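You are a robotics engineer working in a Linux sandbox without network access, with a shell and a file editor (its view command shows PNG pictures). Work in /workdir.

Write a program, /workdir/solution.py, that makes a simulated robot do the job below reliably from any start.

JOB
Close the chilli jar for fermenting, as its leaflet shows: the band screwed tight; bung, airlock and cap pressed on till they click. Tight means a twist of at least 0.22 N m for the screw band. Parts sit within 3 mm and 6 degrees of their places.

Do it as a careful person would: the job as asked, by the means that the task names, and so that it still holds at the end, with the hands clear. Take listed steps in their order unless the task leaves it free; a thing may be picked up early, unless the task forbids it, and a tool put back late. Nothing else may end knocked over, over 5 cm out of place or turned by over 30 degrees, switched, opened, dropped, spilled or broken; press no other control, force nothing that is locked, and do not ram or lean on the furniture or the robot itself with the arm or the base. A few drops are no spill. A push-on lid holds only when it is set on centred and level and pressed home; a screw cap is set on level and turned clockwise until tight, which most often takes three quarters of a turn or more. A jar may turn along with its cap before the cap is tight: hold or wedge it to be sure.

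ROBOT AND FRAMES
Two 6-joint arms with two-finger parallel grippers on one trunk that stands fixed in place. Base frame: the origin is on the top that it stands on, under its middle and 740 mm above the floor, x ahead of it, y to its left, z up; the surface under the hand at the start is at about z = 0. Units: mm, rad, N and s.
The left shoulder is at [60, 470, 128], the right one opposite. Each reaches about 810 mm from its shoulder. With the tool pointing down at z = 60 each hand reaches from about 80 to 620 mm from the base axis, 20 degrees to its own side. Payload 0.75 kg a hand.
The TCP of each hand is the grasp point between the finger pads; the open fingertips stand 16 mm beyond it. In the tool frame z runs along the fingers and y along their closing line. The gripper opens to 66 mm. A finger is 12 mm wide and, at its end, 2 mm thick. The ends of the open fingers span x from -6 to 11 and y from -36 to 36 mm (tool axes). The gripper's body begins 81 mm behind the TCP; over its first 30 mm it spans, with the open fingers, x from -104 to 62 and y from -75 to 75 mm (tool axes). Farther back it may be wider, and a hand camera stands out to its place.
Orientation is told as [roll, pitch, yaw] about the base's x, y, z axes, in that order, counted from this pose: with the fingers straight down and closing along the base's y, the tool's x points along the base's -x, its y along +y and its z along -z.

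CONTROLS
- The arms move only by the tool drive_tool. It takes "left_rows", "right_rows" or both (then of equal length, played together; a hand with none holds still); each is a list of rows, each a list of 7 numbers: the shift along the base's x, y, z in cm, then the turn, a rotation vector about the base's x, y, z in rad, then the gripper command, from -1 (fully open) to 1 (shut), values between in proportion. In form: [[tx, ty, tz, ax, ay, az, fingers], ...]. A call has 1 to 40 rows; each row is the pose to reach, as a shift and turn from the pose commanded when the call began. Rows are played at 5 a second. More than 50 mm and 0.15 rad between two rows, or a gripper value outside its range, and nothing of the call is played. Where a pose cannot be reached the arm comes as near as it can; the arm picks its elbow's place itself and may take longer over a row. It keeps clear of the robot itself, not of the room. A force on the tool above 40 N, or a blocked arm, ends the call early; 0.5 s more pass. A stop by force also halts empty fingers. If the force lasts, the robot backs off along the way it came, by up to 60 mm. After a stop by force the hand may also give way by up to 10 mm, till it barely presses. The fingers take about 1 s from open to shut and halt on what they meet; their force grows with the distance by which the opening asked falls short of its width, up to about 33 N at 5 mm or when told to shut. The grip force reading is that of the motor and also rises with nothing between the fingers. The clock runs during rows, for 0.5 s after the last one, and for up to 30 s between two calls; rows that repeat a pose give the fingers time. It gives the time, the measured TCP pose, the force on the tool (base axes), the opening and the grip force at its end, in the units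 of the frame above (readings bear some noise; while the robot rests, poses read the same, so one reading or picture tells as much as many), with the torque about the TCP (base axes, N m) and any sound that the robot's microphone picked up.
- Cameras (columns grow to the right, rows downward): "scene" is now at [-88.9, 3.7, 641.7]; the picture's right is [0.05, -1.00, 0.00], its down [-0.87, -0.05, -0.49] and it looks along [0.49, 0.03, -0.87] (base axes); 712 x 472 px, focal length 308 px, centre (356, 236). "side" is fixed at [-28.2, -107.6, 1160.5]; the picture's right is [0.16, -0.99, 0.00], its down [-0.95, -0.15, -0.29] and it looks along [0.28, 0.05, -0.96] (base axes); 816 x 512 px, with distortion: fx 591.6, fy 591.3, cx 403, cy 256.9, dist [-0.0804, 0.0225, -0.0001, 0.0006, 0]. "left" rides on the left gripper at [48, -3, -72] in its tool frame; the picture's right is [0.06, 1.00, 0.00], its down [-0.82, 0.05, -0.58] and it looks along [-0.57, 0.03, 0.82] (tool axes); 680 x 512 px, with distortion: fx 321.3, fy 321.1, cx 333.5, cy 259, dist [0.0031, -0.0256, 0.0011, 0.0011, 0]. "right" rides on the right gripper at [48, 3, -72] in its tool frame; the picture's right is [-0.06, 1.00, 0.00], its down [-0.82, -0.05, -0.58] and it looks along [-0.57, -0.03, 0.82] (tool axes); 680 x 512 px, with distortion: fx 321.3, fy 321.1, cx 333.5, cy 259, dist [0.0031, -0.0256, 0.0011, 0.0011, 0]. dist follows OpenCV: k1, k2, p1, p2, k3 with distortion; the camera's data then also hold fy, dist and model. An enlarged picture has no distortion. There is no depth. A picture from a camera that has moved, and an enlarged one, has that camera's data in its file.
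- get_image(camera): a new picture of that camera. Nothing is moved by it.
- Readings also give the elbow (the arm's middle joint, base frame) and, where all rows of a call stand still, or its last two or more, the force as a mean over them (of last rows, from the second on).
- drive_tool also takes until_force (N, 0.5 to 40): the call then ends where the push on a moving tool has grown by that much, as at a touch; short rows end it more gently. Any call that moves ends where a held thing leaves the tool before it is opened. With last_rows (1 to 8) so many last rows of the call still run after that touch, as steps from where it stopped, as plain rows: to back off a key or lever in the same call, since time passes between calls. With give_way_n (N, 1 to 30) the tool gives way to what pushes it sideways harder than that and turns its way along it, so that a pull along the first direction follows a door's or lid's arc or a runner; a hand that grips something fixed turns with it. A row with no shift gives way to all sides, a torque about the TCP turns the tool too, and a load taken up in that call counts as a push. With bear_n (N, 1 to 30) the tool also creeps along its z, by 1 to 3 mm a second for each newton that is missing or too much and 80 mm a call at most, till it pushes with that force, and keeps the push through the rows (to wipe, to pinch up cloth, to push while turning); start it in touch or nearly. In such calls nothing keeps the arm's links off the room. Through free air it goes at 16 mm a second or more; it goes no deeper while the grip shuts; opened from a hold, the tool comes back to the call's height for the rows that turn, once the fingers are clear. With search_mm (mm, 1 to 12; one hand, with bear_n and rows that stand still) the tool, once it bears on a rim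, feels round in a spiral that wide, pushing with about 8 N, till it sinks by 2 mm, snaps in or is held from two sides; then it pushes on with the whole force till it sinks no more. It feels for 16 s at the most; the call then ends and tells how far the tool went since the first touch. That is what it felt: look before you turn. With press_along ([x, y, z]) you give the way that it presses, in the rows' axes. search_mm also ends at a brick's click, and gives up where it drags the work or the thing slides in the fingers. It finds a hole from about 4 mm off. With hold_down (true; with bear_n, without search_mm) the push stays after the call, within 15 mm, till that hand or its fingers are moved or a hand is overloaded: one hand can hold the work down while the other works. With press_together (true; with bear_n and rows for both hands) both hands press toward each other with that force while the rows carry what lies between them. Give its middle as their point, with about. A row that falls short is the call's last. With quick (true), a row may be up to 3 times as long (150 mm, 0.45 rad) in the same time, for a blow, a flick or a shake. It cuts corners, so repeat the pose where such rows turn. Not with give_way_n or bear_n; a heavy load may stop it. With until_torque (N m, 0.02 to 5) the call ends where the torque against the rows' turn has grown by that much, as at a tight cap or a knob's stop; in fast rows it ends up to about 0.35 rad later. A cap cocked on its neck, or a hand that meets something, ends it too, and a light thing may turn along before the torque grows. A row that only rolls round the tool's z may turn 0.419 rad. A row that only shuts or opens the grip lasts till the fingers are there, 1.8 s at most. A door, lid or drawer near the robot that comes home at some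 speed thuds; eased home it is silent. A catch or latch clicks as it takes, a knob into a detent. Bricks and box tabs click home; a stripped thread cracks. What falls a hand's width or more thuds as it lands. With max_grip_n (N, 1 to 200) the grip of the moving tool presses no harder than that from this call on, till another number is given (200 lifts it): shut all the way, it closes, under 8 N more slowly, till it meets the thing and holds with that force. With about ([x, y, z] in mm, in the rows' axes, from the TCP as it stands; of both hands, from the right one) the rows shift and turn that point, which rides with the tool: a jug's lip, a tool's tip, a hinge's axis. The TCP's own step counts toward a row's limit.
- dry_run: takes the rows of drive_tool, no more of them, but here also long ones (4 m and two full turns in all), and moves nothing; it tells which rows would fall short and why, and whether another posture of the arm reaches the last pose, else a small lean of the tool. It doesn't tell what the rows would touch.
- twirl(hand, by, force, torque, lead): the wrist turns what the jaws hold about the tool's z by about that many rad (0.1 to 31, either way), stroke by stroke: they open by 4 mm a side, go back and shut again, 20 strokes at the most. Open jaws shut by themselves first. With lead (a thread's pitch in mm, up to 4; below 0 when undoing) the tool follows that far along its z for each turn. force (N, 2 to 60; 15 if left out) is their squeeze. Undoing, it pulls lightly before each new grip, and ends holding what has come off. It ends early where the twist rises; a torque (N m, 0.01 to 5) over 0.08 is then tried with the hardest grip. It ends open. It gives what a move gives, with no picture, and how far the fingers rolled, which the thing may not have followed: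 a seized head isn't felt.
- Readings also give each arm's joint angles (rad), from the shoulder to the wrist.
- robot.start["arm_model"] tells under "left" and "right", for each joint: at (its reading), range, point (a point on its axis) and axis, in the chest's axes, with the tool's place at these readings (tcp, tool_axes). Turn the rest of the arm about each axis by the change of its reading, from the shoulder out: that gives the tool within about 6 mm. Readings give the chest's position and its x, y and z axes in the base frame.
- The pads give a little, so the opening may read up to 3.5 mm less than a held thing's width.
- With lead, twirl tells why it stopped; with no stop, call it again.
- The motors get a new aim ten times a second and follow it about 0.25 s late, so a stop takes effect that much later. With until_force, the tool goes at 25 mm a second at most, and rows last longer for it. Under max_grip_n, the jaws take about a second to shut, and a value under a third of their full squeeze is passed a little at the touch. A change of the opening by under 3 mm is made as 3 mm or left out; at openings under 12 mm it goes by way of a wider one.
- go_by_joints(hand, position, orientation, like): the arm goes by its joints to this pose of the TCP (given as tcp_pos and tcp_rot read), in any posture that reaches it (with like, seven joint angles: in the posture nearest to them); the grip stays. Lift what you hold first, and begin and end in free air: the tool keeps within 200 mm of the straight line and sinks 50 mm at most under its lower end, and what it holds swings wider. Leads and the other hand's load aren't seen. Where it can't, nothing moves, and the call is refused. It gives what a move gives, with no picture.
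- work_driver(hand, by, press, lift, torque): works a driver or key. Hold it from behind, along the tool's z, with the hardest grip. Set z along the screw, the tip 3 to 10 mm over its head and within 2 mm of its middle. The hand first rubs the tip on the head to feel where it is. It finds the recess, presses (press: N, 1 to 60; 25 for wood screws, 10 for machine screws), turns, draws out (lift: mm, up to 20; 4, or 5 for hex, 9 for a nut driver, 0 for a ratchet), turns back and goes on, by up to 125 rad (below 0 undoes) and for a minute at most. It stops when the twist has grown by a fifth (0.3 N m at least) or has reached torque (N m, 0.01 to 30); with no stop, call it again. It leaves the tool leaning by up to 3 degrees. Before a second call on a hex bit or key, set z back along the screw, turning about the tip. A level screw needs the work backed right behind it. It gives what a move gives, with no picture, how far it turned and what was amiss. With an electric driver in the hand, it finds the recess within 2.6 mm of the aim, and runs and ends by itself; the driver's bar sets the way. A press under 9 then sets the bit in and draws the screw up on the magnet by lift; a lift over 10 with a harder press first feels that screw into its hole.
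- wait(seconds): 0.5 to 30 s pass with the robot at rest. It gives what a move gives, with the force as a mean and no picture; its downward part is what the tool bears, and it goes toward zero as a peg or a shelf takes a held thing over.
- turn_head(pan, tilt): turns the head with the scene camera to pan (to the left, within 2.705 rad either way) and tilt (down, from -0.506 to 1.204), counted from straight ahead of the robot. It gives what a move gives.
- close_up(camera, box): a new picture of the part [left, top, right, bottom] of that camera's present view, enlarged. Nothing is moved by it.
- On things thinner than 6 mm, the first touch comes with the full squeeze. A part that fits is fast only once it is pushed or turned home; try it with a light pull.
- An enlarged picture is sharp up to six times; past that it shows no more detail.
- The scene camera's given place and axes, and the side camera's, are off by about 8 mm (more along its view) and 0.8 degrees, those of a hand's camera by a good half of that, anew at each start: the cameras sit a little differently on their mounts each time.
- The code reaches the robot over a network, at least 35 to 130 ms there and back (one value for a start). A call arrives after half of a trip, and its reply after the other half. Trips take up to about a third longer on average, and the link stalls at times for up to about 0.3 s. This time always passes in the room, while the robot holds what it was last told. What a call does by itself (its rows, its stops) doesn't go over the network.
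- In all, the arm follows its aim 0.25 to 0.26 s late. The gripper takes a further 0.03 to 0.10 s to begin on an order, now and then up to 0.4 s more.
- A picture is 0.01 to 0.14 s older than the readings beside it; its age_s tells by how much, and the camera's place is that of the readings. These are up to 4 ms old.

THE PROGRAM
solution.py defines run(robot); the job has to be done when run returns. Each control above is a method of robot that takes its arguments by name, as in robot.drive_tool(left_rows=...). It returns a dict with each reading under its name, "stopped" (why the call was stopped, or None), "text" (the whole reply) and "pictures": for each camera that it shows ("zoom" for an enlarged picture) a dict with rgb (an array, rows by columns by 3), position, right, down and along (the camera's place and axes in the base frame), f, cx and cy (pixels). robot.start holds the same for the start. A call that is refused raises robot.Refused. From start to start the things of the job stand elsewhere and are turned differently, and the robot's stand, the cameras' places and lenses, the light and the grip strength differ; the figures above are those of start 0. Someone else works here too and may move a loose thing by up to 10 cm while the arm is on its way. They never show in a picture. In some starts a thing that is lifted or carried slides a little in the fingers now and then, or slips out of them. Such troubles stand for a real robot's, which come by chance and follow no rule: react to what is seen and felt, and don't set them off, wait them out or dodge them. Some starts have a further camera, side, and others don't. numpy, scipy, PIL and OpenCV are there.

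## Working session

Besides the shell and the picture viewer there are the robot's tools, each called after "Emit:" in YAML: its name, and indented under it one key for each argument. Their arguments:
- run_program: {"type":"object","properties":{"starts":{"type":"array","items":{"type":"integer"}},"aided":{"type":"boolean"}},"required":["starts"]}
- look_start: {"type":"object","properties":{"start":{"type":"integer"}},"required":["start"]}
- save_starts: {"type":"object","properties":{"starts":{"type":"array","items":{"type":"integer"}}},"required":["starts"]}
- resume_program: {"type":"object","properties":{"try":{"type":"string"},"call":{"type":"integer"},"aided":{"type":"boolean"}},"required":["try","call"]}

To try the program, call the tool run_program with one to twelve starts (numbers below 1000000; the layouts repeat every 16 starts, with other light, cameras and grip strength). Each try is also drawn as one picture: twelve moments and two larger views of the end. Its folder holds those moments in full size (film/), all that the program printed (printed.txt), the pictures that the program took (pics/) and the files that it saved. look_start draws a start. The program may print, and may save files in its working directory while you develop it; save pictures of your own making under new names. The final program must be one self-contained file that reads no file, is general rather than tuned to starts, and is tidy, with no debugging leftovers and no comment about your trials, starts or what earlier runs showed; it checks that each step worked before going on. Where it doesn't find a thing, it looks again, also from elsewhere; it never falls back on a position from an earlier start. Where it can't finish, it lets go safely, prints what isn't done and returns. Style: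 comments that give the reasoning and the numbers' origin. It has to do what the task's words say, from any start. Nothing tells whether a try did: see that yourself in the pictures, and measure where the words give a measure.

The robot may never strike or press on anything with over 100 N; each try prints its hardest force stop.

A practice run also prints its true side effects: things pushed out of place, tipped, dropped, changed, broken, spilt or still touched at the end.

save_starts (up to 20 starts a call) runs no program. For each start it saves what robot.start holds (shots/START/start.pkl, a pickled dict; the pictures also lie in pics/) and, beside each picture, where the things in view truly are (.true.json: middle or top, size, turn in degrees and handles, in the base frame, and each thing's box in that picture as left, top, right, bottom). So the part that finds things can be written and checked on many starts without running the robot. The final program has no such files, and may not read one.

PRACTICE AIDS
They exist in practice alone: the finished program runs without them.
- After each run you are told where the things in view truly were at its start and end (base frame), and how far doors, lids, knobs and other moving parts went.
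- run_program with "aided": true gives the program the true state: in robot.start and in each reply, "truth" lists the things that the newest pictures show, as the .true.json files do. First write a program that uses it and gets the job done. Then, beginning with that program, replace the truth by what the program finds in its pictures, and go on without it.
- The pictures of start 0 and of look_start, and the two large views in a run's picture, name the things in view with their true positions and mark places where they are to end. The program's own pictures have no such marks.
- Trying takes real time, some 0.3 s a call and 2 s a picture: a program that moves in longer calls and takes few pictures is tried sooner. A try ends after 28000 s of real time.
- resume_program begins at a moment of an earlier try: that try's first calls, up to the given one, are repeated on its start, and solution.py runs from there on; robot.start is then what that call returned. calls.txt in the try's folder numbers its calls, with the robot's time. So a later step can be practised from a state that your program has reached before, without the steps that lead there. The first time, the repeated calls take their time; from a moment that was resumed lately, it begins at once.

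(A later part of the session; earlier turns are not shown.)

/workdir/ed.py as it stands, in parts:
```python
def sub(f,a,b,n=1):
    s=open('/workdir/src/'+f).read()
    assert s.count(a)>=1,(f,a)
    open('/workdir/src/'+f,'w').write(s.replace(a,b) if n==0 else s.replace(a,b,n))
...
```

```bash
cd /workdir; ls; ls runs | tail -20; wc -l src/*.py; cat dev/sum.sh; cat build.py
```

```text
build.py
dev
ed.py
mont.py
old
pics
runs
shots
solution.py
src
start0
tmp
038_start67
039_start65
040_start75
041_start76
041_start77
041_start78
041_start79
041_start80
041_start81
041_start83
041_start85
041_start87
041_start88
041_start89
041_start90
042_start76
043_start76
044_start76
045_start78
046_start76
   134 src/a_geom.py
   159 src/b_shapes.py
   291 src/c_vision.py
   115 src/d_survey.py
   203 src/e_arm.py
    80 src/f_room.py
   321 src/g_bench.py
   306 src/h_hands.py
   316 src/i_job.py
  1925 total
#!/bin/bash
# usage: sum.sh RUN  (twist, clicks and troubles of each try)
for d in /workdir/runs/$1_*; do echo -n "$(basename $d): "; grep -a "^twist" $d/log.txt | awk '{print $3}' | sort -n | awk '{v[NR]=$1} END{printf "twist n%d med %.2f top %.2f %.2f; ",NR,v[int((NR+1)/2)],v[NR-1],v[NR]}'; awk '/^STEP/{n=$2} /heard=.*snap|heard=.*click/{c[n]++} /^press/{v[n]=sprintf("%sN %.1f",$2,$3)} END{for(k in c)printf "%s x%d %s; ",k,c[k],v[k]}' $d/log.txt; grep -a -o "heard=.*" $d/log.txt | grep -v "snap\|None" | sort | uniq -c | tr -s ' ' | tr '\n' ' '; echo; done
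import glob,sys
src=''.join(open(f).read() for f in sorted(glob.glob('/workdir/src/[a-z]_*.py')))
open('/workdir/dev/main.py','w').write(src.rstrip()+'\n')
a=sys.argv[1:]
if a and a[0]=='final':open('/workdir/solution.py','w').write(src.rstrip()+'\n')
elif a:
    res=None if a[0]=='dev' else '%s/ck_%03d.pkl'%(glob.glob('/workdir/runs/%s*'%a[0])[0].split('/')[-1],int(a[1]))
    open('/workdir/solution.py','w').write(src+open('/workdir/dev/hooks.py').read()+'\nRESUME=%r;UPTO=%r\n'%(res,a[2] if len(a)>2 else None))
```

```bash
cd /workdir; cat src/i_job.py
```

```text
# ---------------------------------------------------------------- the job

class Job(Hands):
    PITCH = 4 / (2 * np.pi)  # the band sinks by 4 mm a turn

    def __init__(self, robot):
        super().__init__(robot)
        self.twists = []  # what the wrist has read at each step of tightening the band
        self.tilt = np.zeros(3)  # the lean that sets both fingertips on the band

    def look_round(self):
        bench, views = self.bench, self.head_views(TILES)
        bench.find_holder(views)
        bench.recognise_all(views)
        for arm in self.arms:
            self.persist(self.calibrate, arm)
        bench.find_holder([bench.furnish(view) for view in views])
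        for thing in bench.things.values():
            try:
                if thing.pose is None or not self.inspect(thing):
                    self.find(thing)
            except Trouble:
                self.recover()  # it is sought again when its turn comes

    # ---- planning

    def seating(self, thing, grasp):
        """Cost and tool pose for seating the part, held so."""
        part, bench = thing.part, self.bench
        if angle(grasp.hold[:3, 2], -Z) > np.radians(part.lean + 12) or grasp.width != part.width or bench.jar.pose is None:
            return np.inf, None
        if grasp.hold[0, 2] < -0.45:  # the hand's camera would hang underneath, and not see the jar
            return np.inf, None
        goals = shifted(SPINS, bench.jar.pose[:3, 3] + Z * part.seat)
        return self.placing(grasp, goals, part.rim - part.seat + 45, bench.room(thing, bench.jar, *bench.fitted()))

    def direct(self, thing, grasps):
        """Cost and grasp of the best way straight to the seat; (inf, None) if there is none."""
        options = [(grasp.cost + self.seating(thing, grasp)[0], grasp) for grasp in grasps]
        return min([(np.inf, None), *options], key=lambda option: option[0])

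    def staging(self, thing, grasps):
        """Grasp, tool pose and resting pose for setting the part down where it can be taken better.

        That hands it over to the other arm, or turns it: by a quarter each time, as the tool
        leans one way to pick it up and the other way to set it down.
        """
        room, options = self.bench.room(thing), []
        for spot, gap in self.bench.free_spots(thing):
            ways = []
            for axis in directions([slope for slope in thing.slopes if slope < 2], 8):
                rest = thing.shape.resting(axis, spot)
                for grasp in grasps:
                    if abs(angle(grasp.hold[:3, 2], -Z) - angle(axis, Z)) < 1:
                        cost, tool = self.placing(grasp, rest @ (SPINS if axis[2] > 0.9 else SPINS[::12]), 35, room)
                        ways.append((grasp.cost + cost + 4 * angle(axis, Z) + 30 / gap, grasp, tool, rest))
            # For each way of resting only the best grasp counts, and only the three best ways are followed up.
            ways = {id(way[3]): way for way in sorted(ways, key=lambda way: -way[0]) if way[0] < np.inf}
            for cost, *way in sorted(ways.values(), key=lambda way: way[0])[:3]:
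                # Where the next grasp cannot reach the seat yet, a spot near the jar is the best way on.
                onward = self.direct(thing, self.grasps(thing, way[2]))[0]
                options.append((cost + min(onward, 50 + norm(spot - self.bench.jar.former) / 30), *way))
        if not options:
            if not any(arm.held for arm in self.arms):
                self.bench.doubt(thing)
            raise Trouble('neither hand can bring the %s nearer to its seat' % thing.name)
        return min(options, key=lambda option: option[0])[1:]

    def sweep(self, arm, tool, pivot):
        """The tool pose from which the wrist has its longest clear turn clockwise, and that turn."""
        rolls = np.arange(2.9, -2.95, -0.1)
        tools = turned(tool, np.outer(rolls - self.survey.joints(arm.side, tool)[5], Z), pivot)
        room = self.bench.room(self.bench.jar, *self.bench.fitted())
        clear = room.clearance(arm, self.survey.joints(arm.side, tools), Arm.WIDEST) > 8
        lengths = [np.argmin([*clear[k:], False]) for k in range(len(clear))]
        if max(lengths) < 6:
            raise Trouble('there is no room to turn the band')
        return tools[np.argmax(lengths)], 0.1 * (max(lengths) - 1)

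    def tips_on(self, thing):
        """The arm and the tool pose that set both fingertips on the top of a part on the jar."""
        top = thing.pose[:3, 3] + Z * thing.shape.height
        room, options = self.bench.room(self.bench.jar, *self.bench.fitted()), []
        for arm, lean in itertools.product(self.arms, (0,) if thing.name == 'band' else (0, -0.25, 0.25, -0.5, 0.5)):
            R = rot(Y * lean) @ DOWNWARD
            # A leaning fingertip touches with its lower corner; on the band the tool turns about its own axis.
            touch = TIP * Z if thing.name == 'band' else TIP - X * 5.2 * np.sign(lean)
            tools = shifted(SPINS, top) @ pose(R, -R @ touch)
            cost, tool = self.cheapest(arm, [tools, shifted(tools, Z * 35)], Arm.WIDEST, room)
            options.append((cost + 4 * abs(lean) + norm((arm.tool - tool)[:3, 3]) / 200, arm, tool))
        cost, arm, tool = min(options, key=lambda option: option[0])
        if cost == np.inf:
            raise Trouble('neither hand reaches the top of the jar')
        return arm, tool

    # ---- setting a part on

    def aim(self, arm, rim):
        """Measure the held part and the jar in one picture; return the middle of the rim that it goes onto."""
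        thing, jar = arm.held, self.bench.jar
        view = arm.look(np.vstack([thing.corners(arm.tool @ arm.hold, 4), jar.corners()[8:]]))
        if not self.see_hold(arm, view):
            raise Trouble('the %s is not seen in the fingers' % thing.name)
        if in_view(view, jar.shape, jar.pose) < 0.27:  # the part hides it; the last measure stands
            return rim
        return apply(self.measure(view, jar), Z[None] * thing.part.rim)[0]

    def set_on(self, arm, tool):
        """Carry the part over its seat, centre it by eye, and lower it till it rests there."""
        thing, part = arm.held, arm.held.part
        if thing.name == 'band':
            tool, stroke = self.sweep(arm, tool, self.bench.jar.pose[:3, 3])
        # The first look is from a little aside, or the part would hide the rim.
        aside = -unit(tool[:3, 0] * [1, 1, 0]) * 18
        self.travel(arm, self.aligned(arm, tool, self.bench.jar.pose[:3, 3] + Z * (part.rim + 45) + aside))
        rim = self.bench.jar.pose[:3, 3] + Z * part.rim
        for height in (18, 7):
            rim = self.aim(arm, rim)
            arm.go(self.aligned(arm, tool, rim + Z * height), height / 9)
        arm.go(self.aligned(arm, tool, rim + Z * 3), 0.8)
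        goal = self.aligned(arm, tool, rim - Z * (part.rim - part.seat))
        if thing.name == 'float':
            # The fingers do not fit into the airlock: they stop at its rim, and the float slides in.
            goal = shifted(goal, Z * (rim[2] + 1 - apply(goal, finger_section(arm.width, 0))[:, 2].min()))
        left = arm.lower(goal)
        # The arm is true to about 1 mm, the fits are closer. The soft seal may hang on the lip without being felt.
        for radius in (1.5, 2.5):
            if left > part.loose + 2 or (thing.name, radius) == ('seal', 1.5):
                arm.nestle(goal, radius)
                left = arm.lower(goal)
        if left > part.loose + 5:
            raise Trouble('the %s has met the rim' % thing.name)
        if thing.name == 'band':
            # The first stroke is made in the grip, which keeps the band level while its thread takes.
            for turn in np.linspace(0, stroke, 6)[1:]:
                arm.demand(arm.bear(turned(goal, -Z * turn, rim), 6, self.PITCH * stroke / 5))
            left = arm.tool[2, 3] - goal[2, 3]
        self.bench.seat(thing, max(left, 0) if part.tips else 0)
        self.let_go(arm)

    def centre(self, thing):
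        """The weight lies off the middle under the jar's neck: fingers that close about the jar's axis push it there."""
        jar = self.bench.jar
        aside = unit((thing.pose - jar.pose)[:3, 3] * [1, 1, 0])
        knob = jar.pose[:3, 3] + Z * (thing.top - 5)
        tools = shifted(SPINS[np.abs(SPINS[:, :3, 1] @ aside) > 0.9], knob) @ pose(DOWNWARD, -DOWNWARD @ TIP)
        cost, tool, arm = min(((*self.cheapest(arm, [tools, shifted(tools, Z * 35)], 26, self.bench.room(jar, thing)), arm)
                               for arm in self.arms), key=lambda each: each[0])
        if cost == np.inf:
            raise Trouble('neither hand reaches into the jar')
        self.use(arm)
        self.travel(arm, shifted(tool, Z * 35))
        there = apply(self.measure(arm.look(jar.corners()[8:]), jar), Z[None] * knob[2])[0]
        tool = shifted(tool, (there - knob) * [1, 1, 0])
        arm.open_to(26)  # the fingers then clear the neck by 2 mm
        arm.go(shifted(tool, Z * 14), 0.8)
        arm.lower(tool)
        arm.squeeze(5)
        arm.span = thing.part.width
        self.bench.seat(thing, 0)
        self.let_go(arm)

    # ---- making it fast

    def check_seat(self, thing, arm, tool):
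        """Look at the part from over the jar; return the tool pose moved to where its top truly is."""
        bench, top = self.bench, thing.pose[:3, 3] + Z * thing.shape.height
        self.use(arm)
        self.travel(arm, shifted(tool, Z * 35))
        arm.open_to(Arm.WIDEST)
        view = arm.look(np.vstack([thing.corners(margin=10), bench.jar.corners()[8:]]))
        jar = self.measure(view, bench.jar)
        clicked = thing.name in PUSH_FITS and self.is_fast(thing)  # that tells more surely than a picture
        if not clicked and not bench.on_jar(view, thing, jar, 0.2):
            thing.former = bench.jar.former
            bench.forget(thing)
        if thing.proud is None:
            raise Trouble('the %s is not in its seat' % thing.name)
        return shifted(tool, (apply(jar, Z[None] * top[2])[0] - top) * [1, 1, 0])

    def is_fast(self, thing):
        """Whether the band is tight, or as many push fits hold as there are on the jar."""
        if thing.name == 'band':
            return self.twist(2) > 0.22
        due = sum(other.name in PUSH_FITS for other in self.bench.fitted())
        return thing.name not in PUSH_FITS or sum(arm.clicks for arm in self.arms) >= due

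    def press(self, thing, arm):
        """Press ever harder till it clicks, and no harder: the fits below could be prised loose.

        The robot stops itself at 40 N, and its friction reads as some 5 N.
        """
        tool = arm.tool
        for force in range(6, 35, 2):
            if not self.is_fast(thing) and arm.force[2] < 35:
                arm.demand(arm.bear(tool, force))
                log('press', force, arm.tool[2, 3] - tool[2, 3])

    def tighten(self, thing, arm, tool, stroke):
        """One stroke on the band's top face, under a push that also keeps the jar from turning along.

        The jar's foot holds some 0.014 N m for each newton, so 28 to 33 N, short of the robot's own stop
        at 40 N, are good for well over the 0.22 N m asked; beyond that the jar slips, which spares
        the thread.
        """
        top, turn, push = apply(tool, TIP[None] * Z)[0], 0, 28
        arm.bear(turned(tool, self.tilt, top), 15)
        # A jar that slips also wanders off under the hand; then the hand is centred anew.
        while turn < stroke - 0.25 and arm.miss(tool)[0] < 3.5 and not self.is_fast(thing):
            if self.twist(1) < 0.1:
                # One fingertip alone would push the jar aside, so the hand gives way to the moment that rocks it.
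                self.tilt = np.clip(self.tilt + 0.008 * arm.tool[:3, 0] * (arm.torque @ arm.tool[:3, 0]), -0.04, 0.04)
                turn += 0.25
            else:
                turn, push = turn + 0.12, min(push + 2, 33)
            push -= max(arm.force[2] - 35, 0)
            arm.demand(arm.bear(turned(turned(tool, -Z * turn, top), self.tilt, top), push))
            self.twists.append(arm.torque[2])
            log('twist', round(turn, 2), arm.torque[2], round(arm.tool[2, 3] - tool[2, 3] + thing.proud, 1), round(arm.miss(tool)[0], 1), arm.force[2], round(push, 1), round(arm.torque @ arm.tool[:3, 0], 2), (self.tilt * 1000).round())

    def twist(self, count):
        """The mean of the highest readings, less that of the freely turning band, which takes in the wrist's friction."""
        return np.mean(sorted(self.twists)[-count:]) - min(np.median(self.twists), 0.2) if self.twists else 0

    def finish(self, thing):
        """See that the part is in its seat, and make it fast there if it is not yet."""
        arm, tool = self.tips_on(thing)
        if self.is_fast(thing):
            self.check_seat(thing, arm, tool)
            thing.home = True
            return
        if thing.name == 'band':
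            tool, stroke = self.sweep(arm, tool, tool[:3, 3])
        tool = self.check_seat(thing, arm, tool)
        arm.open_to(thing.part.tips)
        arm.go(shifted(tool, Z * 12), 2)
        arm.go(shifted(tool, Z * 6), 0.8)
        arm.lower(shifted(tool, -Z * (thing.proud + 1)), 2)
        if thing.name == 'band':
            self.tighten(thing, arm, tool, stroke)
        else:
            self.press(thing, arm)
        left = arm.tool[2, 3] - tool[2, 3] + thing.proud
        log('LEFT', left)
        arm.relax()
        arm.go(shifted(arm.tool, Z * 35), 5)
        self.bench.seat(thing, 0 if self.is_fast(thing) and left < 2 else max(left, 0))
        if thing.name in PUSH_FITS and not self.is_fast(thing):
            raise Trouble('the %s has not clicked, or a fit below it has come loose' % thing.name)
        if thing.name == 'band' and self.is_fast(thing) and left > 3.5:  # the arm reads heights to about 2 mm
            self.twists.clear()
            raise Trouble('the band has jammed above its seat')

    # ---- the order of things

    def next_step(self, thing):
        """Take the part one step on from wherever it is; return whether it is home."""
        if thing.pose is None:
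            self.find(thing)
        arm = next((arm for arm in self.arms if arm.held), None)
        if arm:
            cost, tool = self.seating(thing, arm.grasp)
            if cost < np.inf and arm.fumbles < 3:
                self.set_on(arm, tool)
            else:
                self.lay_down(arm)
        elif thing.proud is not None:
            self.finish(thing)
        elif thing.perched and thing.top < self.bench.jar.shape.height:
            self.centre(thing)
        else:
            grasps = list(self.grasps(thing, thing.pose))
            self.pick(thing, self.direct(thing, grasps)[1] or self.staging(thing, grasps)[0])
        return thing.home

    def lay_down(self, arm):
        self.put_down(arm, *self.staging(arm.held, [arm.grasp])[1:])

    def persist(self, step, subject):
        """Repeat a step till it says that it is done. A part takes up to ten; the rest are for mishaps."""
        troubles = []
        for _ in range(40):
            try:
                if self.bench.jar.pose is None:
                    self.find(self.bench.jar)
                if step(subject):
                    return
            except Trouble as trouble:
                troubles.append(trouble)
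                self.recover()
                if len(troubles) == 12:
                    raise
        raise Trouble('forty steps did not bring it home')

    def withdraw(self, arm):
        """Lay down what is still held, and take the hand away."""
        for _ in range(4):
            try:
                if arm.held:
                    self.lay_down(arm)
                return self.park(arm)
            except Trouble:
                self.recover()


def run(robot):
    job = Job(robot)
    parts = [job.bench.things[name] for name in PARTS]
    try:
        job.look_round()
        for thing in parts:
            job.persist(job.next_step, thing)
    except Trouble as trouble:
        print('Not done: %s (%s).' % (', '.join(thing.name for thing in parts if not thing.home), trouble))
    for arm in job.arms:
        job.withdraw(arm)
```

```bash
cd /workdir; cat src/g_bench.py
```

```text
# ---------------------------------------------------------------- what stands where

# In the leaflet's order. The numbers follow from the sections above.
#   seat, rim:     the height of its place above the jar's foot, and the height that it has to clear on the way in
#   loose:         how far above that place it comes to rest before it is pressed or screwed home
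#   slack:         how far off the jar's axis it may sit: the task's 3 mm, less a margin where nothing centres it;
#                  the float is kept within 3 mm by the airlock's wall
#   width, grip:   what the fingers span, and the height on the part that their tips reach down to
#   squeeze, lean: the grip's force, and how far in degrees the tool may lean to the part's axis at the jar
#   waist:         height and diameter at which it is taken when it lies on its side or upside down
#   tips:          the opening that sets both fingertips on its top face, if it has to be pressed or tightened
# The rubber parts squash: the bung is held lightly, and the seal by its wall, so that both stay round.
Part = namedtuple('Part', 'seat rim loose slack width grip squeeze lean waist tips')
PARTS = {
    'weight': Part(80, 106.5, 0, 2.2, 14, 14.5, 20, 0, (5, 37), None),
    'seal': Part(104, 106.5, 0, 2.5, 3.4, 1.5, 10, 0, None, None),
    'insert': Part(104, 108, 0, 3, 26, 10, 20, 20, (6.5, 52), None),
    'band': Part(95, 112, 10, 3, 60, 6, 33, 0, (10, 60), 50),
    'bung': Part(113, 121, 2.5, 3, 23, 10.5, 3, 50, (13, 23), 15),
    'airlock': Part(115, 131, 2, 3, 32, 42, 33, 90, (42, 32), 27),
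    'float': Part(138, 181, 0, 6, 20, 30, 12, 50, (22, 20), None),
    'cap': Part(172.5, 181, 2.5, 3, 39, 3.5, 20, 50, (6.5, 39), 4),
}
PUSH_FITS = ('bung', 'airlock', 'cap')
RAILS = 16  # the height of the rails on which the seal is laid out
SPINS = pose(spin(Z, np.radians(np.arange(0, 360, 15))))


class Thing:
    def __init__(self, name):
        self.name, self.shape, self.part = name, SHAPES[name], PARTS.get(name)
        self.pose, self.mark, self.sure = None, None, False
        self.level = 0.0  # the height of what it rests on
        self.perched = False  # it lies on the jar, but not in its seat
        self.proud = None  # once it is in its seat: how much higher than home
        self.carried = False
        self.home = False  # it is fast, and has been seen in its seat since
        self.former, self.mistaken = None, []  # its last known spot; spots where it turned out not to be
        # Slopes of its axis at rest, the usual one first. The airlock cannot stand on its stem, nor the weight on its knob.
        self.slopes = {'jar': [0], 'seal': [0], 'airlock': [np.pi / 2, np.pi], 'insert': [0, np.pi],
                       'weight': [0, 2.3]}.get(name, [0, np.pi, np.pi / 2])

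    @property
    def astray(self):
        return self.part and (self.perched or self.pose is None and self.carried)

    @property
    def middle(self):
        return apply(self.pose, self.shape.middle[None])[0]

    @property
    def top(self):
        return self.pose[2, 3] + self.shape.depth(angle(self.pose[:3, 2], -Z))

    def corners(self, T=None, margin=0.0):
        ring = (self.shape.radius + margin) * SPINS[::3, :3, 0]
        return apply(self.pose if T is None else T, np.vstack([ring - Z * margin, ring + Z * (self.shape.height + margin)]))

    def posts(self):
        if self.name == 'jar':
            return [(*self.pose[:2, 3], 38, 86), (*self.pose[:2, 3], 28, 107)]
        shape = self.shape
        if abs(self.pose[2, 2]) > 0.9:
            return [(*self.middle[:2], shape.radius, self.top)]
        n = int(shape.height / shape.radius) + 1
        spots = apply(self.pose, np.outer((np.arange(n) + 0.5) / n * shape.height, Z))
        return [(x, y, np.hypot(shape.radius, shape.height / n / 2), self.top) for x, y, _ in spots]

    def at_rest(self, axis):
        """The direction nearest to this one that its axis can have at rest."""
        slope = min(self.slopes, key=lambda slope: abs(slope - angle(axis, Z)))
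        return unit(axis * [1, 1, 0]) * np.sin(slope) + Z * np.cos(slope)


class Bench:
    """What stands where on the table, as far as the pictures have shown."""

    def __init__(self, survey, arms):
        self.survey, self.arms = survey, arms
        self.things = {name: Thing(name) for name in SHAPES}
        self.jar = self.things['jar']
        self.restack()
        self.aids = []  # posts for the wooden holder and the seal's rest
        self.bare = None  # on the grid: how much like the empty mat it looks
        self.spots = []  # where things have surely stood
        self.open = norm(GRID, axis=-1) > 60  # all but the feet of the mast and the arms
        for arm in arms:
            self.open &= norm(GRID[..., :2] - arm.chain.shoulder[:2], axis=-1) > 110

    def standing(self, *but):
        held = [arm.held for arm in self.arms]
        return [thing for thing in self.things.values() if thing.pose is not None and thing not in (*held, *but)]

    def fitted(self):
        return [thing for thing in self.things.values() if thing.proud is not None]

    def room(self, *but):
        """The parts and the holder are set out to be got at, so there is a hand's room around them."""
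        # The seal's rest is lower than its rails, so that fingers can get at the seal.
        posts = [(x, y, radius, top - 4 * (top == RAILS)) for x, y, radius, top in self.aids]
        posts += [post for thing in self.standing(*but) for post in thing.posts()]
        (_, right), (far, left) = self.extent()
        # A part that is lost or askew may be standing on the jar.
        tops = [thing.part.rim + thing.shape.height for thing in self.things.values() if thing.astray]
        return Room(posts, far + 40, (right - 100, left + 250), max([self.jar.shape.top, *tops]) + 20)

    def extent(self):
        """The corners of the box in which the job's things have been seen; at first, all of the grid."""
        spots = self.spots if len(self.spots) > 4 else GRID[[0, -1], [0, -1], :2]
        return np.min(spots, 0), np.max(spots, 0)

    def free_spots(self, thing):
        """The roomiest spot of bare mat for the part in each patch between the arms, and in one before each arm."""
        reach = thing.shape.span / 2
        # Beside the jar there has to be room for the hand's body, too.
        gap = np.min([norm(GRID - [x, y, 0], axis=-1) - radius - 20 * (top > 80) for x, y, radius, top in self.room(thing).posts], 0)
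        gap = np.minimum(gap - reach, 40) - 100 * (1 - cv2.blur(self.bare, (int(2 * reach / CELL) + 10,) * 2))
        for near in [*itertools.product((110, 180, 250, 320), (-70, 0, 70)), (240, 200), (240, -200)]:
            off = np.abs(GRID[..., :2] - near).max(-1)
            best = np.unravel_index(np.where(off < 35, gap - off / 5, -np.inf).argmax(), gap.shape)
            if gap[best] > 8:
                yield GRID[best], gap[best]

    def find_holder(self, views):
        """A wooden holder, 120 x 50 x 26 mm, stands between the arms, in the way of low fingers."""
        def seen(colour, height):
            return np.max([from_above(view, view.tint(colour), height) for view in views], 0)

        self.bare, wood, best = seen('mat', 0), seen('wood', 18), (0.25, None, None)
        around = np.moveaxis(np.mgrid[-45:46, -45:46], 0, -1) * CELL
        for R in SPINS[:12, :2, :2]:
            beyond = (np.abs(around @ R) - [60, 27]).max(-1)
            inside, hem = beyond < 0, (beyond > 6) & (beyond < 24)
            score = cv2.filter2D(wood, -1, inside / inside.sum() - 1.5 * hem / hem.sum(), borderType=cv2.BORDER_REPLICATE)
            index = np.unravel_index((score * self.open * (np.abs(GRID[..., 1]) < 270)).argmax(), score.shape)
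            if score[index] > best[0]:
                best = (score[index], GRID[index][:2], R[:, 0])
        _, middle, along = best
        self.aids = [post for post in self.aids if post[3] == RAILS]
        for thing in self.standing():
            self.bare[norm((GRID - thing.middle)[..., :2], axis=-1) < thing.shape.span / 2 + 10] = 1  # once it is gone
            if thing.level == RAILS and thing.name == 'seal':
                self.aids = [(*thing.middle[:2], 46, RAILS)]
        if middle is not None:
            self.aids += [(*(middle + step * along), 31, 26) for step in (-44, -15, 15, 44)]
            self.spots += [middle + [85, 0], middle - [0, 100]]

    # ---- keeping the record

    def set_down(self, thing, T, level, doubt=300):
        """Note a thing's new place; one that stands upright on the table serves as a landmark."""
        thing.pose, thing.level, thing.mark, thing.former = T, level, None, T[:3, 3] * [1, 1, 0]
        thing.perched, thing.proud = level > 50, None
        if T[2, 2] > 0.99 and not thing.perched:
            thing.mark = self.survey.new_mark(thing.former + Z * level, doubt)
        self.restack()

    def seat(self, thing, proud):
        """Note a part in its seat. The jar slides easily, so after each touch it counts as a new landmark."""
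        thing.proud, thing.perched = proud, False
        self.set_down(self.jar, self.jar.pose, 0, doubt=2)

    def forget(self, thing):
        thing.pose, thing.mark, thing.proud, thing.perched = None, None, None, False
        self.restack()

    def doubt(self, thing):
        thing.mistaken.append(thing.middle)
        self.forget(thing)

    def restack(self):
        self.jar.shape = Stack([(thing.shape, thing.part.seat + thing.proud) for thing in self.fitted()])
        for thing in self.fitted():
            thing.pose = None if self.jar.pose is None else shifted(self.jar.pose, Z * (thing.part.seat + thing.proud))

    def adjust(self, view):
        self.survey.adjust()
        for thing in self.things.values():
            if thing.mark is not None:
                thing.pose = pose(origin=self.survey.marks[thing.mark])
        self.restack()
        self.furnish(view)

    def furnish(self, view):
        view.pose = self.survey.camera(view.camera, view.stance)
        view.solids = [(thing.shape, thing.pose) for thing in self.standing()]
        view.solids += [(arm.held.shape, arm.tool @ arm.hold) for arm in self.arms if arm.held]
        if self.jar.pose is not None:
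            view.solids.append((FILLING, self.jar.pose))
        return view

    # ---- measuring what is known

    def track(self, view, thing, slack=3.0):
        """Measure a thing near the place where it is expected."""
        scatter = self.survey.scatter(view, thing.middle, thing.mark)
        T = slide(view, thing.shape, thing.pose, min(3 * scatter + slack, 45))[1]
        found = fit(view, thing.shape, T, [scatter + 3] * 3 + [0.05 if abs(T[2, 2]) > 0.9 else 0.1] * 2)
        # The clear airlock has faint edges on the mat, but their directions still tell.
        if found.share > 0.2 and (found.support > 0.25 or likeness(view, thing.shape, found.pose) > 0.2):
            return found

    def sight(self, view):
        """Measure every landmark in the view, the largest first, as each narrows the search for the next."""
        self.furnish(view)
        seen = {}
        marks = [thing for thing in self.standing() if thing.mark is not None
                 and view.shows(thing.corners(), thing.shape).mean() > 0.5]
        for thing in sorted(marks, key=lambda thing: -thing.shape.span * view.scale(thing.middle)):
            found = thing.shape.span * view.scale(thing.middle) > 25 and self.track(view, thing)
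            if found:
                seen[thing] = inv(view.pose) @ found.pose, found
                self.survey.add(view, thing.mark, found, thing.shape.radius)
                self.adjust(view)
        return {thing: found._replace(pose=view.pose @ local) for thing, (local, found) in seen.items()}

    def settled(self, thing, found):
        """A fitted pose, drawn toward the known level and slope of the thing at rest."""
        T = found.pose
        if thing.perched:
            return T
        axis = T[:3, 2]
        want = thing.at_rest(axis)
        height = thing.level + thing.shape.depth(angle(want, Z))
        rows, pulls = [np.r_[T[2, :3], 0, 0] / 0.6], [(height - T[2, 3]) / 0.6]
        for about in (X, Y) if abs(want[2]) > 0.9 else [unit(np.cross(Z, axis))]:
            rows.append(np.r_[0, 0, 0, about @ T[:3, :2]] / 0.006)
            pulls.append(about @ swing(axis, want) / 0.006)
        rows = np.array(rows)
        step = np.linalg.solve(found.sureness + rows.T @ rows, rows.T @ pulls)
        return T @ pose(rot(np.r_[step[3:], 0]), step[:3])

    def turned_over(self, view, thing, T):
        """The pose end for end, if that explains more of the picture's edges than T does."""
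        other = T @ pose(DOWNWARD, Z * thing.shape.height)
        if np.allclose(thing.at_rest(other[:3, 2]), other[:3, 2], atol=0.2):
            other = fit(view, thing.shape, slide(view, thing.shape, other, 8)[1], [3] * 3 + [0.05] * 2).pose
            # An edge in the right place agrees by 0.7 or so, one in the wrong place by 0.
            if other is not None and np.subtract(*[(agreement(view, thing.shape, P)[1] - 0.25).sum() for P in (other, T)]) > 10:
                return other

    # ---- finding what is not

    def grounded(self, view, thing, T):
        """Slide a fitted pose along the line of sight till something bears it; return that pose and level."""
        axis, middle = thing.at_rest(T[:3, 2]), apply(T, thing.shape.middle[None])[0]
        lift = thing.shape.depth(angle(axis, Z)) + axis[2] * thing.shape.height / 2
        posts = np.array([(0, 0, 9999, 0), *((x, y, radius - 9, top) for x, y, radius, top in self.aids),
                          *(post for other in self.standing(thing) for post in other.posts())])
        for level in sorted(set(posts[posts[:, 3] < 50, 3]), key=lambda level: abs(level + lift - middle[2])):
            spot = view.on_level(view.project(middle), level + lift) - Z * lift
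            under = norm(posts[:, :2] - spot[:2], axis=1) < posts[:, 2] + 0.3 * thing.shape.radius
            if posts[under, 3].max() == level:
                return thing.shape.resting(axis, spot), level
        return None, None

    def recognise_all(self, views):
        """The large things first, as small ones may lie on them; of the white ones, which look alike, the plain finds."""
        things = sorted(self.things.values(), key=lambda thing: -thing.shape.radius)
        for thing in things:
            self.recognise(views, thing, plainly=thing.shape.colour == 'white')
        for thing in things:
            if thing.shape.colour == 'white' and thing.pose is None:
                self.recognise(views, thing)

    def on_jar(self, view, thing, jar, least):
        """Note a part that shows on the jar with this likeness at least, in its seat or perched askew.

        One that was set there is sought in its seat, one that was lost in any pose.
        """
        part, shape, foot = thing.part, thing.shape, jar[:3, 3]
        guesses = [(pose(origin=foot + Z * (part.seat + (thing.proud or 0))), 6)]
        if thing.pose is None:
            guesses += [(shape.resting(axis, foot + Z * part.rim), 30) for axis in directions([0.4, *thing.slopes], 8)]
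        for T, reach in guesses:
            found = fit(view, shape, slide(view, shape, T, reach)[1], [3, 3, 4, 0.1, 0.1])
            # Over the red filling a colour may not stand out; the jar's own edges give a support of 0.4 at most.
            if found.share and (likeness(view, shape, found.pose) > least or found.support > 0.5):
                off = apply(inv(jar) @ found.pose, shape.middle[None])[0] - shape.middle - Z * part.seat
                log('CHECK', thing.name, off, np.degrees(angle(found.pose[:3, 2], Z)), thing.proud, likeness(view, shape, found.pose))
                # What has yet to be pressed or screwed home stands up to 8 mm proud.
                if norm(off[:2]) > part.slack or angle(found.pose[:3, 2], Z) > 0.12 or off[2] > 5 + 7 * bool(part.tips):
                    self.set_down(thing, found.pose, found.pose[2, 3])
                elif thing.proud is None:
                    self.seat(thing, max(off[2], 0) * bool(part.tips))
                return True
        return False

    def recognise(self, views, thing, reach=np.inf, plainly=False):
        """Look for the thing within this reach of its last known spot, and note it if it is there."""
        area = self.open if thing.former is None else self.open & (norm(GRID - thing.former, axis=-1) < reach)
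        alike = [other for other in self.standing(*self.fitted()) if other.shape.colour == thing.shape.colour]
        finds = []
        # True finds have a likeness of 0.4 (the glass jar) to 0.9. What is unusual ranks lower:
        # an odd way of lying, lying on another thing, or far out from the others.
        for slopes, handicap in [(thing.slopes[:1], 0), (thing.slopes[1:], 0.12)][:2 - plainly]:
            for view in views if slopes and not any(find[0] > 0.5 for find in finds) else []:
                for score, found in search(self.furnish(view), thing.shape, area, slopes):
                    T, level = self.grounded(view, thing, found.pose)
                    if T is None or score < (0.55 if plainly else 0.33):
                        continue
                    middle = apply(T, thing.shape.middle[None])[0]
                    if all(norm((middle - other.middle)[:2]) > other.shape.radius + 5 for other in alike):
                        score -= handicap + 0.2 * (level > 0) + 0.3 * sum(norm(middle - spot) < 30 for spot in thing.mistaken)
                        finds.append((score - norm(middle[:2] - np.clip(middle[:2], *self.extent())) / 500, view, found, T, level))
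        if not finds:
            return False
        score, view, found, T, level = max(finds, key=lambda find: find[0])
        if thing.name == 'seal' and level == 0 and view.tint_at('wood', thing.corners(T, -10)).mean() > 0.3:
            self.aids.append((*view.on_level(view.project(T[:3, 3]), RAILS)[:2], 46, RAILS))
            T, level = self.grounded(view, thing, found.pose)
        self.set_down(thing, T, level)
        thing.sure = score > 0.7 or thing is self.jar or view.camera != 'scene'
        if thing.sure:
            self.spots.append(thing.middle[:2])
        if thing.mark is not None:
            self.survey.add(view, thing.mark, found, thing.shape.radius)
            self.adjust(view)
        return True
```

```bash
cd /workdir; cat dev/hooks.py; cat dev/lg.sh; cat dev/tr.sh; cat ed.py
```

```text
# ================= dev hooks
import os,re,json,pickle,time,traceback,io
from PIL import Image
np.set_printoptions(precision=2,suppress=True,linewidth=220)
START=int(re.search(r'start(\d+)',os.getcwd()).group(1)) if 'start' in os.getcwd() else 0
LOG=open('log.txt','w',buffering=1)
def log(*a):print(*a,file=LOG)
class Spy:
    def __init__(s,r,n=0):s._r=r;s.start=r.start;s.Refused=r.Refused;s.n=n;s.t=r.start['time'];s.last=r.start
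    def __getattr__(s,k):
        f=getattr(s._r,k)
        def g(**kw):
            r=f(**kw);s.n+=1;s.t=r.get('time',s.t)
            if 'time' in r:s.last=r
            if k in('drive_tool','twirl','wait'):
                h='left' if 'left_rows' in kw or kw.get('hand')=='left' else 'right'
                rows=kw.get(h+'_rows',[[0]*7]);o={a:b for a,b in kw.items() if 'rows' not in a or a=='last_rows'}
                extra=[l for l in r['text'].split('\n') if 'allow a turn' not in l and not re.match(r'(time|left_|right_|chest|head|left joints|right joints)',l.strip())]
                log(f'  #{s.n} t{s.t:.0f} {h[0]} n{len(rows)}',np.array(rows[-1][:3])*10,o or '','p',r[h+'_tcp_pos'],'F',r[h+'_wrist_force'],'T',r[h+'_torque'],'w',r[h+'_grip_width'],r[h+'_grasp_force'],*extra,*[f'{a}={b}' for a,b in r.items() if not re.match('time|left|right|chest|head|text|pictures|stopped',a)])
            return r
        return g
_vi=View.__init__
SPY=[None];VIEWS=[]
def _init(self,picture,camera,stance):
    _vi(self,picture,camera,stance);self.n=SPY[0].n if SPY[0] else 0;self.drawn=[];self.picture=picture
    if stance is not None:flush();VIEWS.append(self)
View.__init__=_init
def flush():
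    while VIEWS:
        v=VIEWS.pop();im=v.rgb.copy()
        for px,col in v.drawn:
            for p in px:cv2.circle(im,tuple(np.round(p*8).astype(int)),5,col,-1,cv2.LINE_AA,3)
        cv2.drawContours(im,cv2.findContours(v.blocked,cv2.RETR_LIST,cv2.CHAIN_APPROX_SIMPLE)[0],-1,(0,160,255),1)
        cv2.putText(im,str(v.n),(5,22),0,.8,(255,0,255),2)
        os.makedirs('v',exist_ok=True);Image.fromarray(im).save(f'v/{v.n:03d}.jpg',quality=88)
        d=dict(camera=v.camera,stance=v.stance,pose=v.pose,blocked=np.packbits(v.blocked),solids=[(nm_(s),T) for s,T in v.solids],fits=getattr(v,'fits',[]))
        pickle.dump(d,open(f'v/{v.n:03d}.pkl','wb'))
NAMES={id(s):n for n,s in SHAPES.items()}
def nm_(s):return 'jar' if isinstance(s,Stack) else 'fill' if s is FILLING else NAMES.get(id(s),'fingers')
_fit=fit
def fit(view,shape,guess,sigma,*a,**k):
    f=_fit(view,shape,guess,sigma,*a,**k);nm=nm_(shape)
    if f.pose is not None:
        if f.support>.2:view.drawn.append((outline(view,shape,f.pose)[1][::2],(0,255,0)))
        view.fits=getattr(view,'fits',[])+[(nm,tuple(f))]
        log(f'  v{view.n} {nm} sup {f.support:.2f} sh {f.share:.2f} at',f.pose[:3,3].round(1),'ax',np.degrees(f.pose[:3,2]).round(1),'d',(f.pose-guess)[:3,3].round(1))
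    else:log(f'  v{view.n} {nm} nofit')
    return f
class _P(pickle.Pickler):
    def persistent_id(s,o):
        if isinstance(o,Spy):return ('robot',)
        if isinstance(o,Stack):return ('stack',[(NAMES[id(a)],float(b)) for a,b in o.layers[1:]])
        if isinstance(o,Lathe):return ('shape',NAMES[id(o)])
        if isinstance(o,type) and o.__name__ in('Job','Bench','Arm','Thing','Survey','Chain','Grasp','Part','Fit'):return ('cls',o.__name__)
class _AnyPart(tuple):
    def __new__(c,*a):return tuple.__new__(c,a)
class _U(pickle.Unpickler):
    def persistent_load(s,p):return SPY[0] if p[0]=='robot' else SHAPES[p[1]] if p[0]=='shape' else Stack([(SHAPES[a],b) for a,b in p[1]]) if p[0]=='stack' else _AnyPart if p[1]=='Part' else globals()[p[1]]
def save(name,job,**more):
    _P(open(f'ck_{name}.pkl','wb')).dump((SPY[0].n,SPY[0].start,job,more));log('CHECKPOINT',name,'call',SPY[0].n)
def restore(robot,path):
    SPY[0]=Spy(robot);n,start,job,more=_U(open('/workdir/runs/'+path,'rb')).load();SPY[0].n=n;SPY[0].start=start
    for t in job.bench.things.values():t.part=PARTS.get(t.name)
    for t in job.bench.things.values():vars(t).setdefault('carried',False)
    for a in job.arms:vars(a).setdefault('fumbles',0);vars(a).setdefault('mishaps',[])
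    vars(job).setdefault('twists',[]);vars(job).setdefault('tilt',np.zeros(3));job.bench.restack();JOB[0]=job
    return job,more
def truth0():
    t=json.load(open(f'/workdir/shots/{START%16}/pics/000_scene.true.json'));return {x['name']:x for x in next(v for v in t.values() if isinstance(v,list))}
LONG={'jar':'chilli jar','weight':'stoneware weight','seal':'rubber seal','insert':'lid insert','band':'screw band','bung':'rubber bung','airlock':'airlock','float':'airlock float','cap':'airlock cap'}

_tr=Trouble.__init__
def _ti(self,*a):Exception.__init__(self,*a);log('TROUBLE',*a)
Trouble.__init__=_ti
def state(job):
    for t in job.bench.things.values():log('   ',t.name,None if t.pose is None else (t.pose[:3,3].round(1),t.pose[:3,2].round(2)),t.level,t.sure,t.proud,t.home)

JOB=[None];STEP=[0]
def _wrap(cls,name,before=None,after=None):
    f=getattr(cls,name)
    def g(self,*a,**k):
        if before:before(self,*a,**k)
        r=f(self,*a,**k)
        if after:after(self,r,*a,**k)
        return r
    setattr(cls,name,g)
def _step(job,th):
    JOB[0]=job;save('%03d'%SPY[0].n,job);log('STEP',th.name,'t',SPY[0].t,'cpu',round(time.process_time()))
_wrap(Job,'next_step',_step)
_wrap(Job,'look_round',None,lambda j,r:state(j))
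_wrap(Job,'pick',lambda j,t,g:log('PICK',t.name,g.arm.side,'cost',round(g.cost,1),'lean',round(np.degrees(angle(g.hold[:3,2],-Z))),'at',t.pose[:3,3].round(),t.pose[:3,2].round(2),'q',j.survey.joints(g.arm.side,g.tool)))
_wrap(Job,'set_on',lambda j,a,T:log('SETON',a.held.name,'q',j.survey.joints(a.side,T)))
_wrap(Job,'put_down',lambda j,a,T,R:log('PUTDOWN',a.held.name,R[:3,3].round(),R[:3,2].round(2)))
_wrap(Job,'find',lambda j,t:log('FIND',t.name,t.former),lambda j,r,t:log('FOUND',t.name,t.pose[:3,3].round(),t.pose[:3,2].round(2),t.level))
_wrap(Job,'see_hold',lambda j,a,v:setattr(a,'h0',a.hold),lambda j,r,a,v:log('HOLD',a.held.name,r,'d',(a.hold-a.h0)[:3,3].round(1),'tilt',round(np.degrees(angle(a.hold[:3,2],a.h0[:3,2])),1),'w',a.width))
_wrap(Job,"aim",None,lambda j,r,a,_:log('AIM',r.round(1),'mark',j.bench.jar.pose[:3,3].round(1)))
_wrap(Arm,'lower',None,lambda a,r,T,*b:log('LOWER',(a.tool-T)[:3,3].round(1)))
_lk=likeness
def likeness(view,shape,T):
    r=_lk(view,shape,T);log(f'  v{view.n} {nm_(shape)} like {r:.2f}');return r
_run=run
def run(robot):
    try:
        if RESUME:
            job,more=restore(robot,RESUME)
            try:
                for name in PARTS:
                    if not job.bench.things[name].home:job.persist(job.next_step,job.bench.things[name])
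                    if name==UPTO:break
            except Trouble as t:print('not done',name,t)
            for a in job.arms:job.withdraw(a)
        else:
            SPY[0]=Spy(robot);_run(SPY[0])
    except Exception:traceback.print_exc();log(traceback.format_exc())
    flush();log('END',SPY[0].t,'cpu',round(time.process_time()))
    import collections;print(dict(collections.Counter(l.strip()[8:] for l in open('log.txt') if l.startswith('TROUBLE'))))
_wrap(Arm,'nestle',None,lambda a,r,T,rad:log('NESTLE',rad,(a.tool-T)[:3,3].round(1)))
_play=Arm.play;PLAYS=open('plays.pkl','wb')
def _pl(a,path,push=None,**o):
    d=dict(side=a.side,q0=a.q,l0=a.lead,s0=a.strain,path=np.array(path),push=push,held=a.held and a.held.name,who=traceback.extract_stack(limit=3)[0].name)
    r=_play(a,path,push,**o);d.update(n=SPY[0].n,q1=a.q,l1=a.lead,s1=a.strain,F=a.force,J=a.levers());pickle.dump(d,PLAYS);PLAYS.flush();return r
Arm.play=_pl
#!/bin/bash
# usage: lg.sh RUN_startS  (summary lines of the log, with call numbers)
f=$(ls -d /workdir/runs/$1*|head -1)/log.txt
awk '/^  #/{n=$1} /^  v/{n=$1} !/^  v|^  #|CHECKPOINT/{print n,$0}' $f | sed -E 's/([0-9]\.[0-9]{2})[0-9]+/\1/g; s/ +/ /g; s/ cpu [0-9]+//' | cut -c1-150
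#!/bin/bash
# usage: tr.sh RUN_startS N [before] [after]: raw log around the Nth trouble
f=$(ls -d /workdir/runs/$1*|head -1)/log.txt
l=$(grep -n "^TROUBLE" $f | sed -n "$2p" | cut -d: -f1)
sed -n "$((l-${3:-10})),$((l+${4:-0}))p" $f | grep -v CHECKPOINT | sed -E 's/([0-9]\.[0-9]{2})[0-9]+/\1/g; s/ +/ /g' | cut -c1-170
def sub(f,a,b,n=1):
    s=open('/workdir/src/'+f).read()
    assert s.count(a)>=1,(f,a)
    open('/workdir/src/'+f,'w').write(s.replace(a,b) if n==0 else s.replace(a,b,n))
def between(f,a,b,new):
    s=open('/workdir/src/'+f).read();i=s.index(a);j=s.index(b,i)
    open('/workdir/src/'+f,'w').write(s[:i]+new+s[j:])
```

```bash
cd /workdir; cat > tmp/e.py <<'E'
from ed import *
sub('g_bench.py',"#   tips:          the opening that sets both fingertips on its top face, if it has to be pressed or tightened\n",
"#   tips:          the opening that sets both fingertips on its top face, if it has to be pressed or tightened;\n#                  the cap is pressed at its middle, as the tall airlock would lever the bung out under a push aside\n")
E
PYTHONPATH=. python3 tmp/e.py; python3 build.py dev
```

```text
(no output)
```

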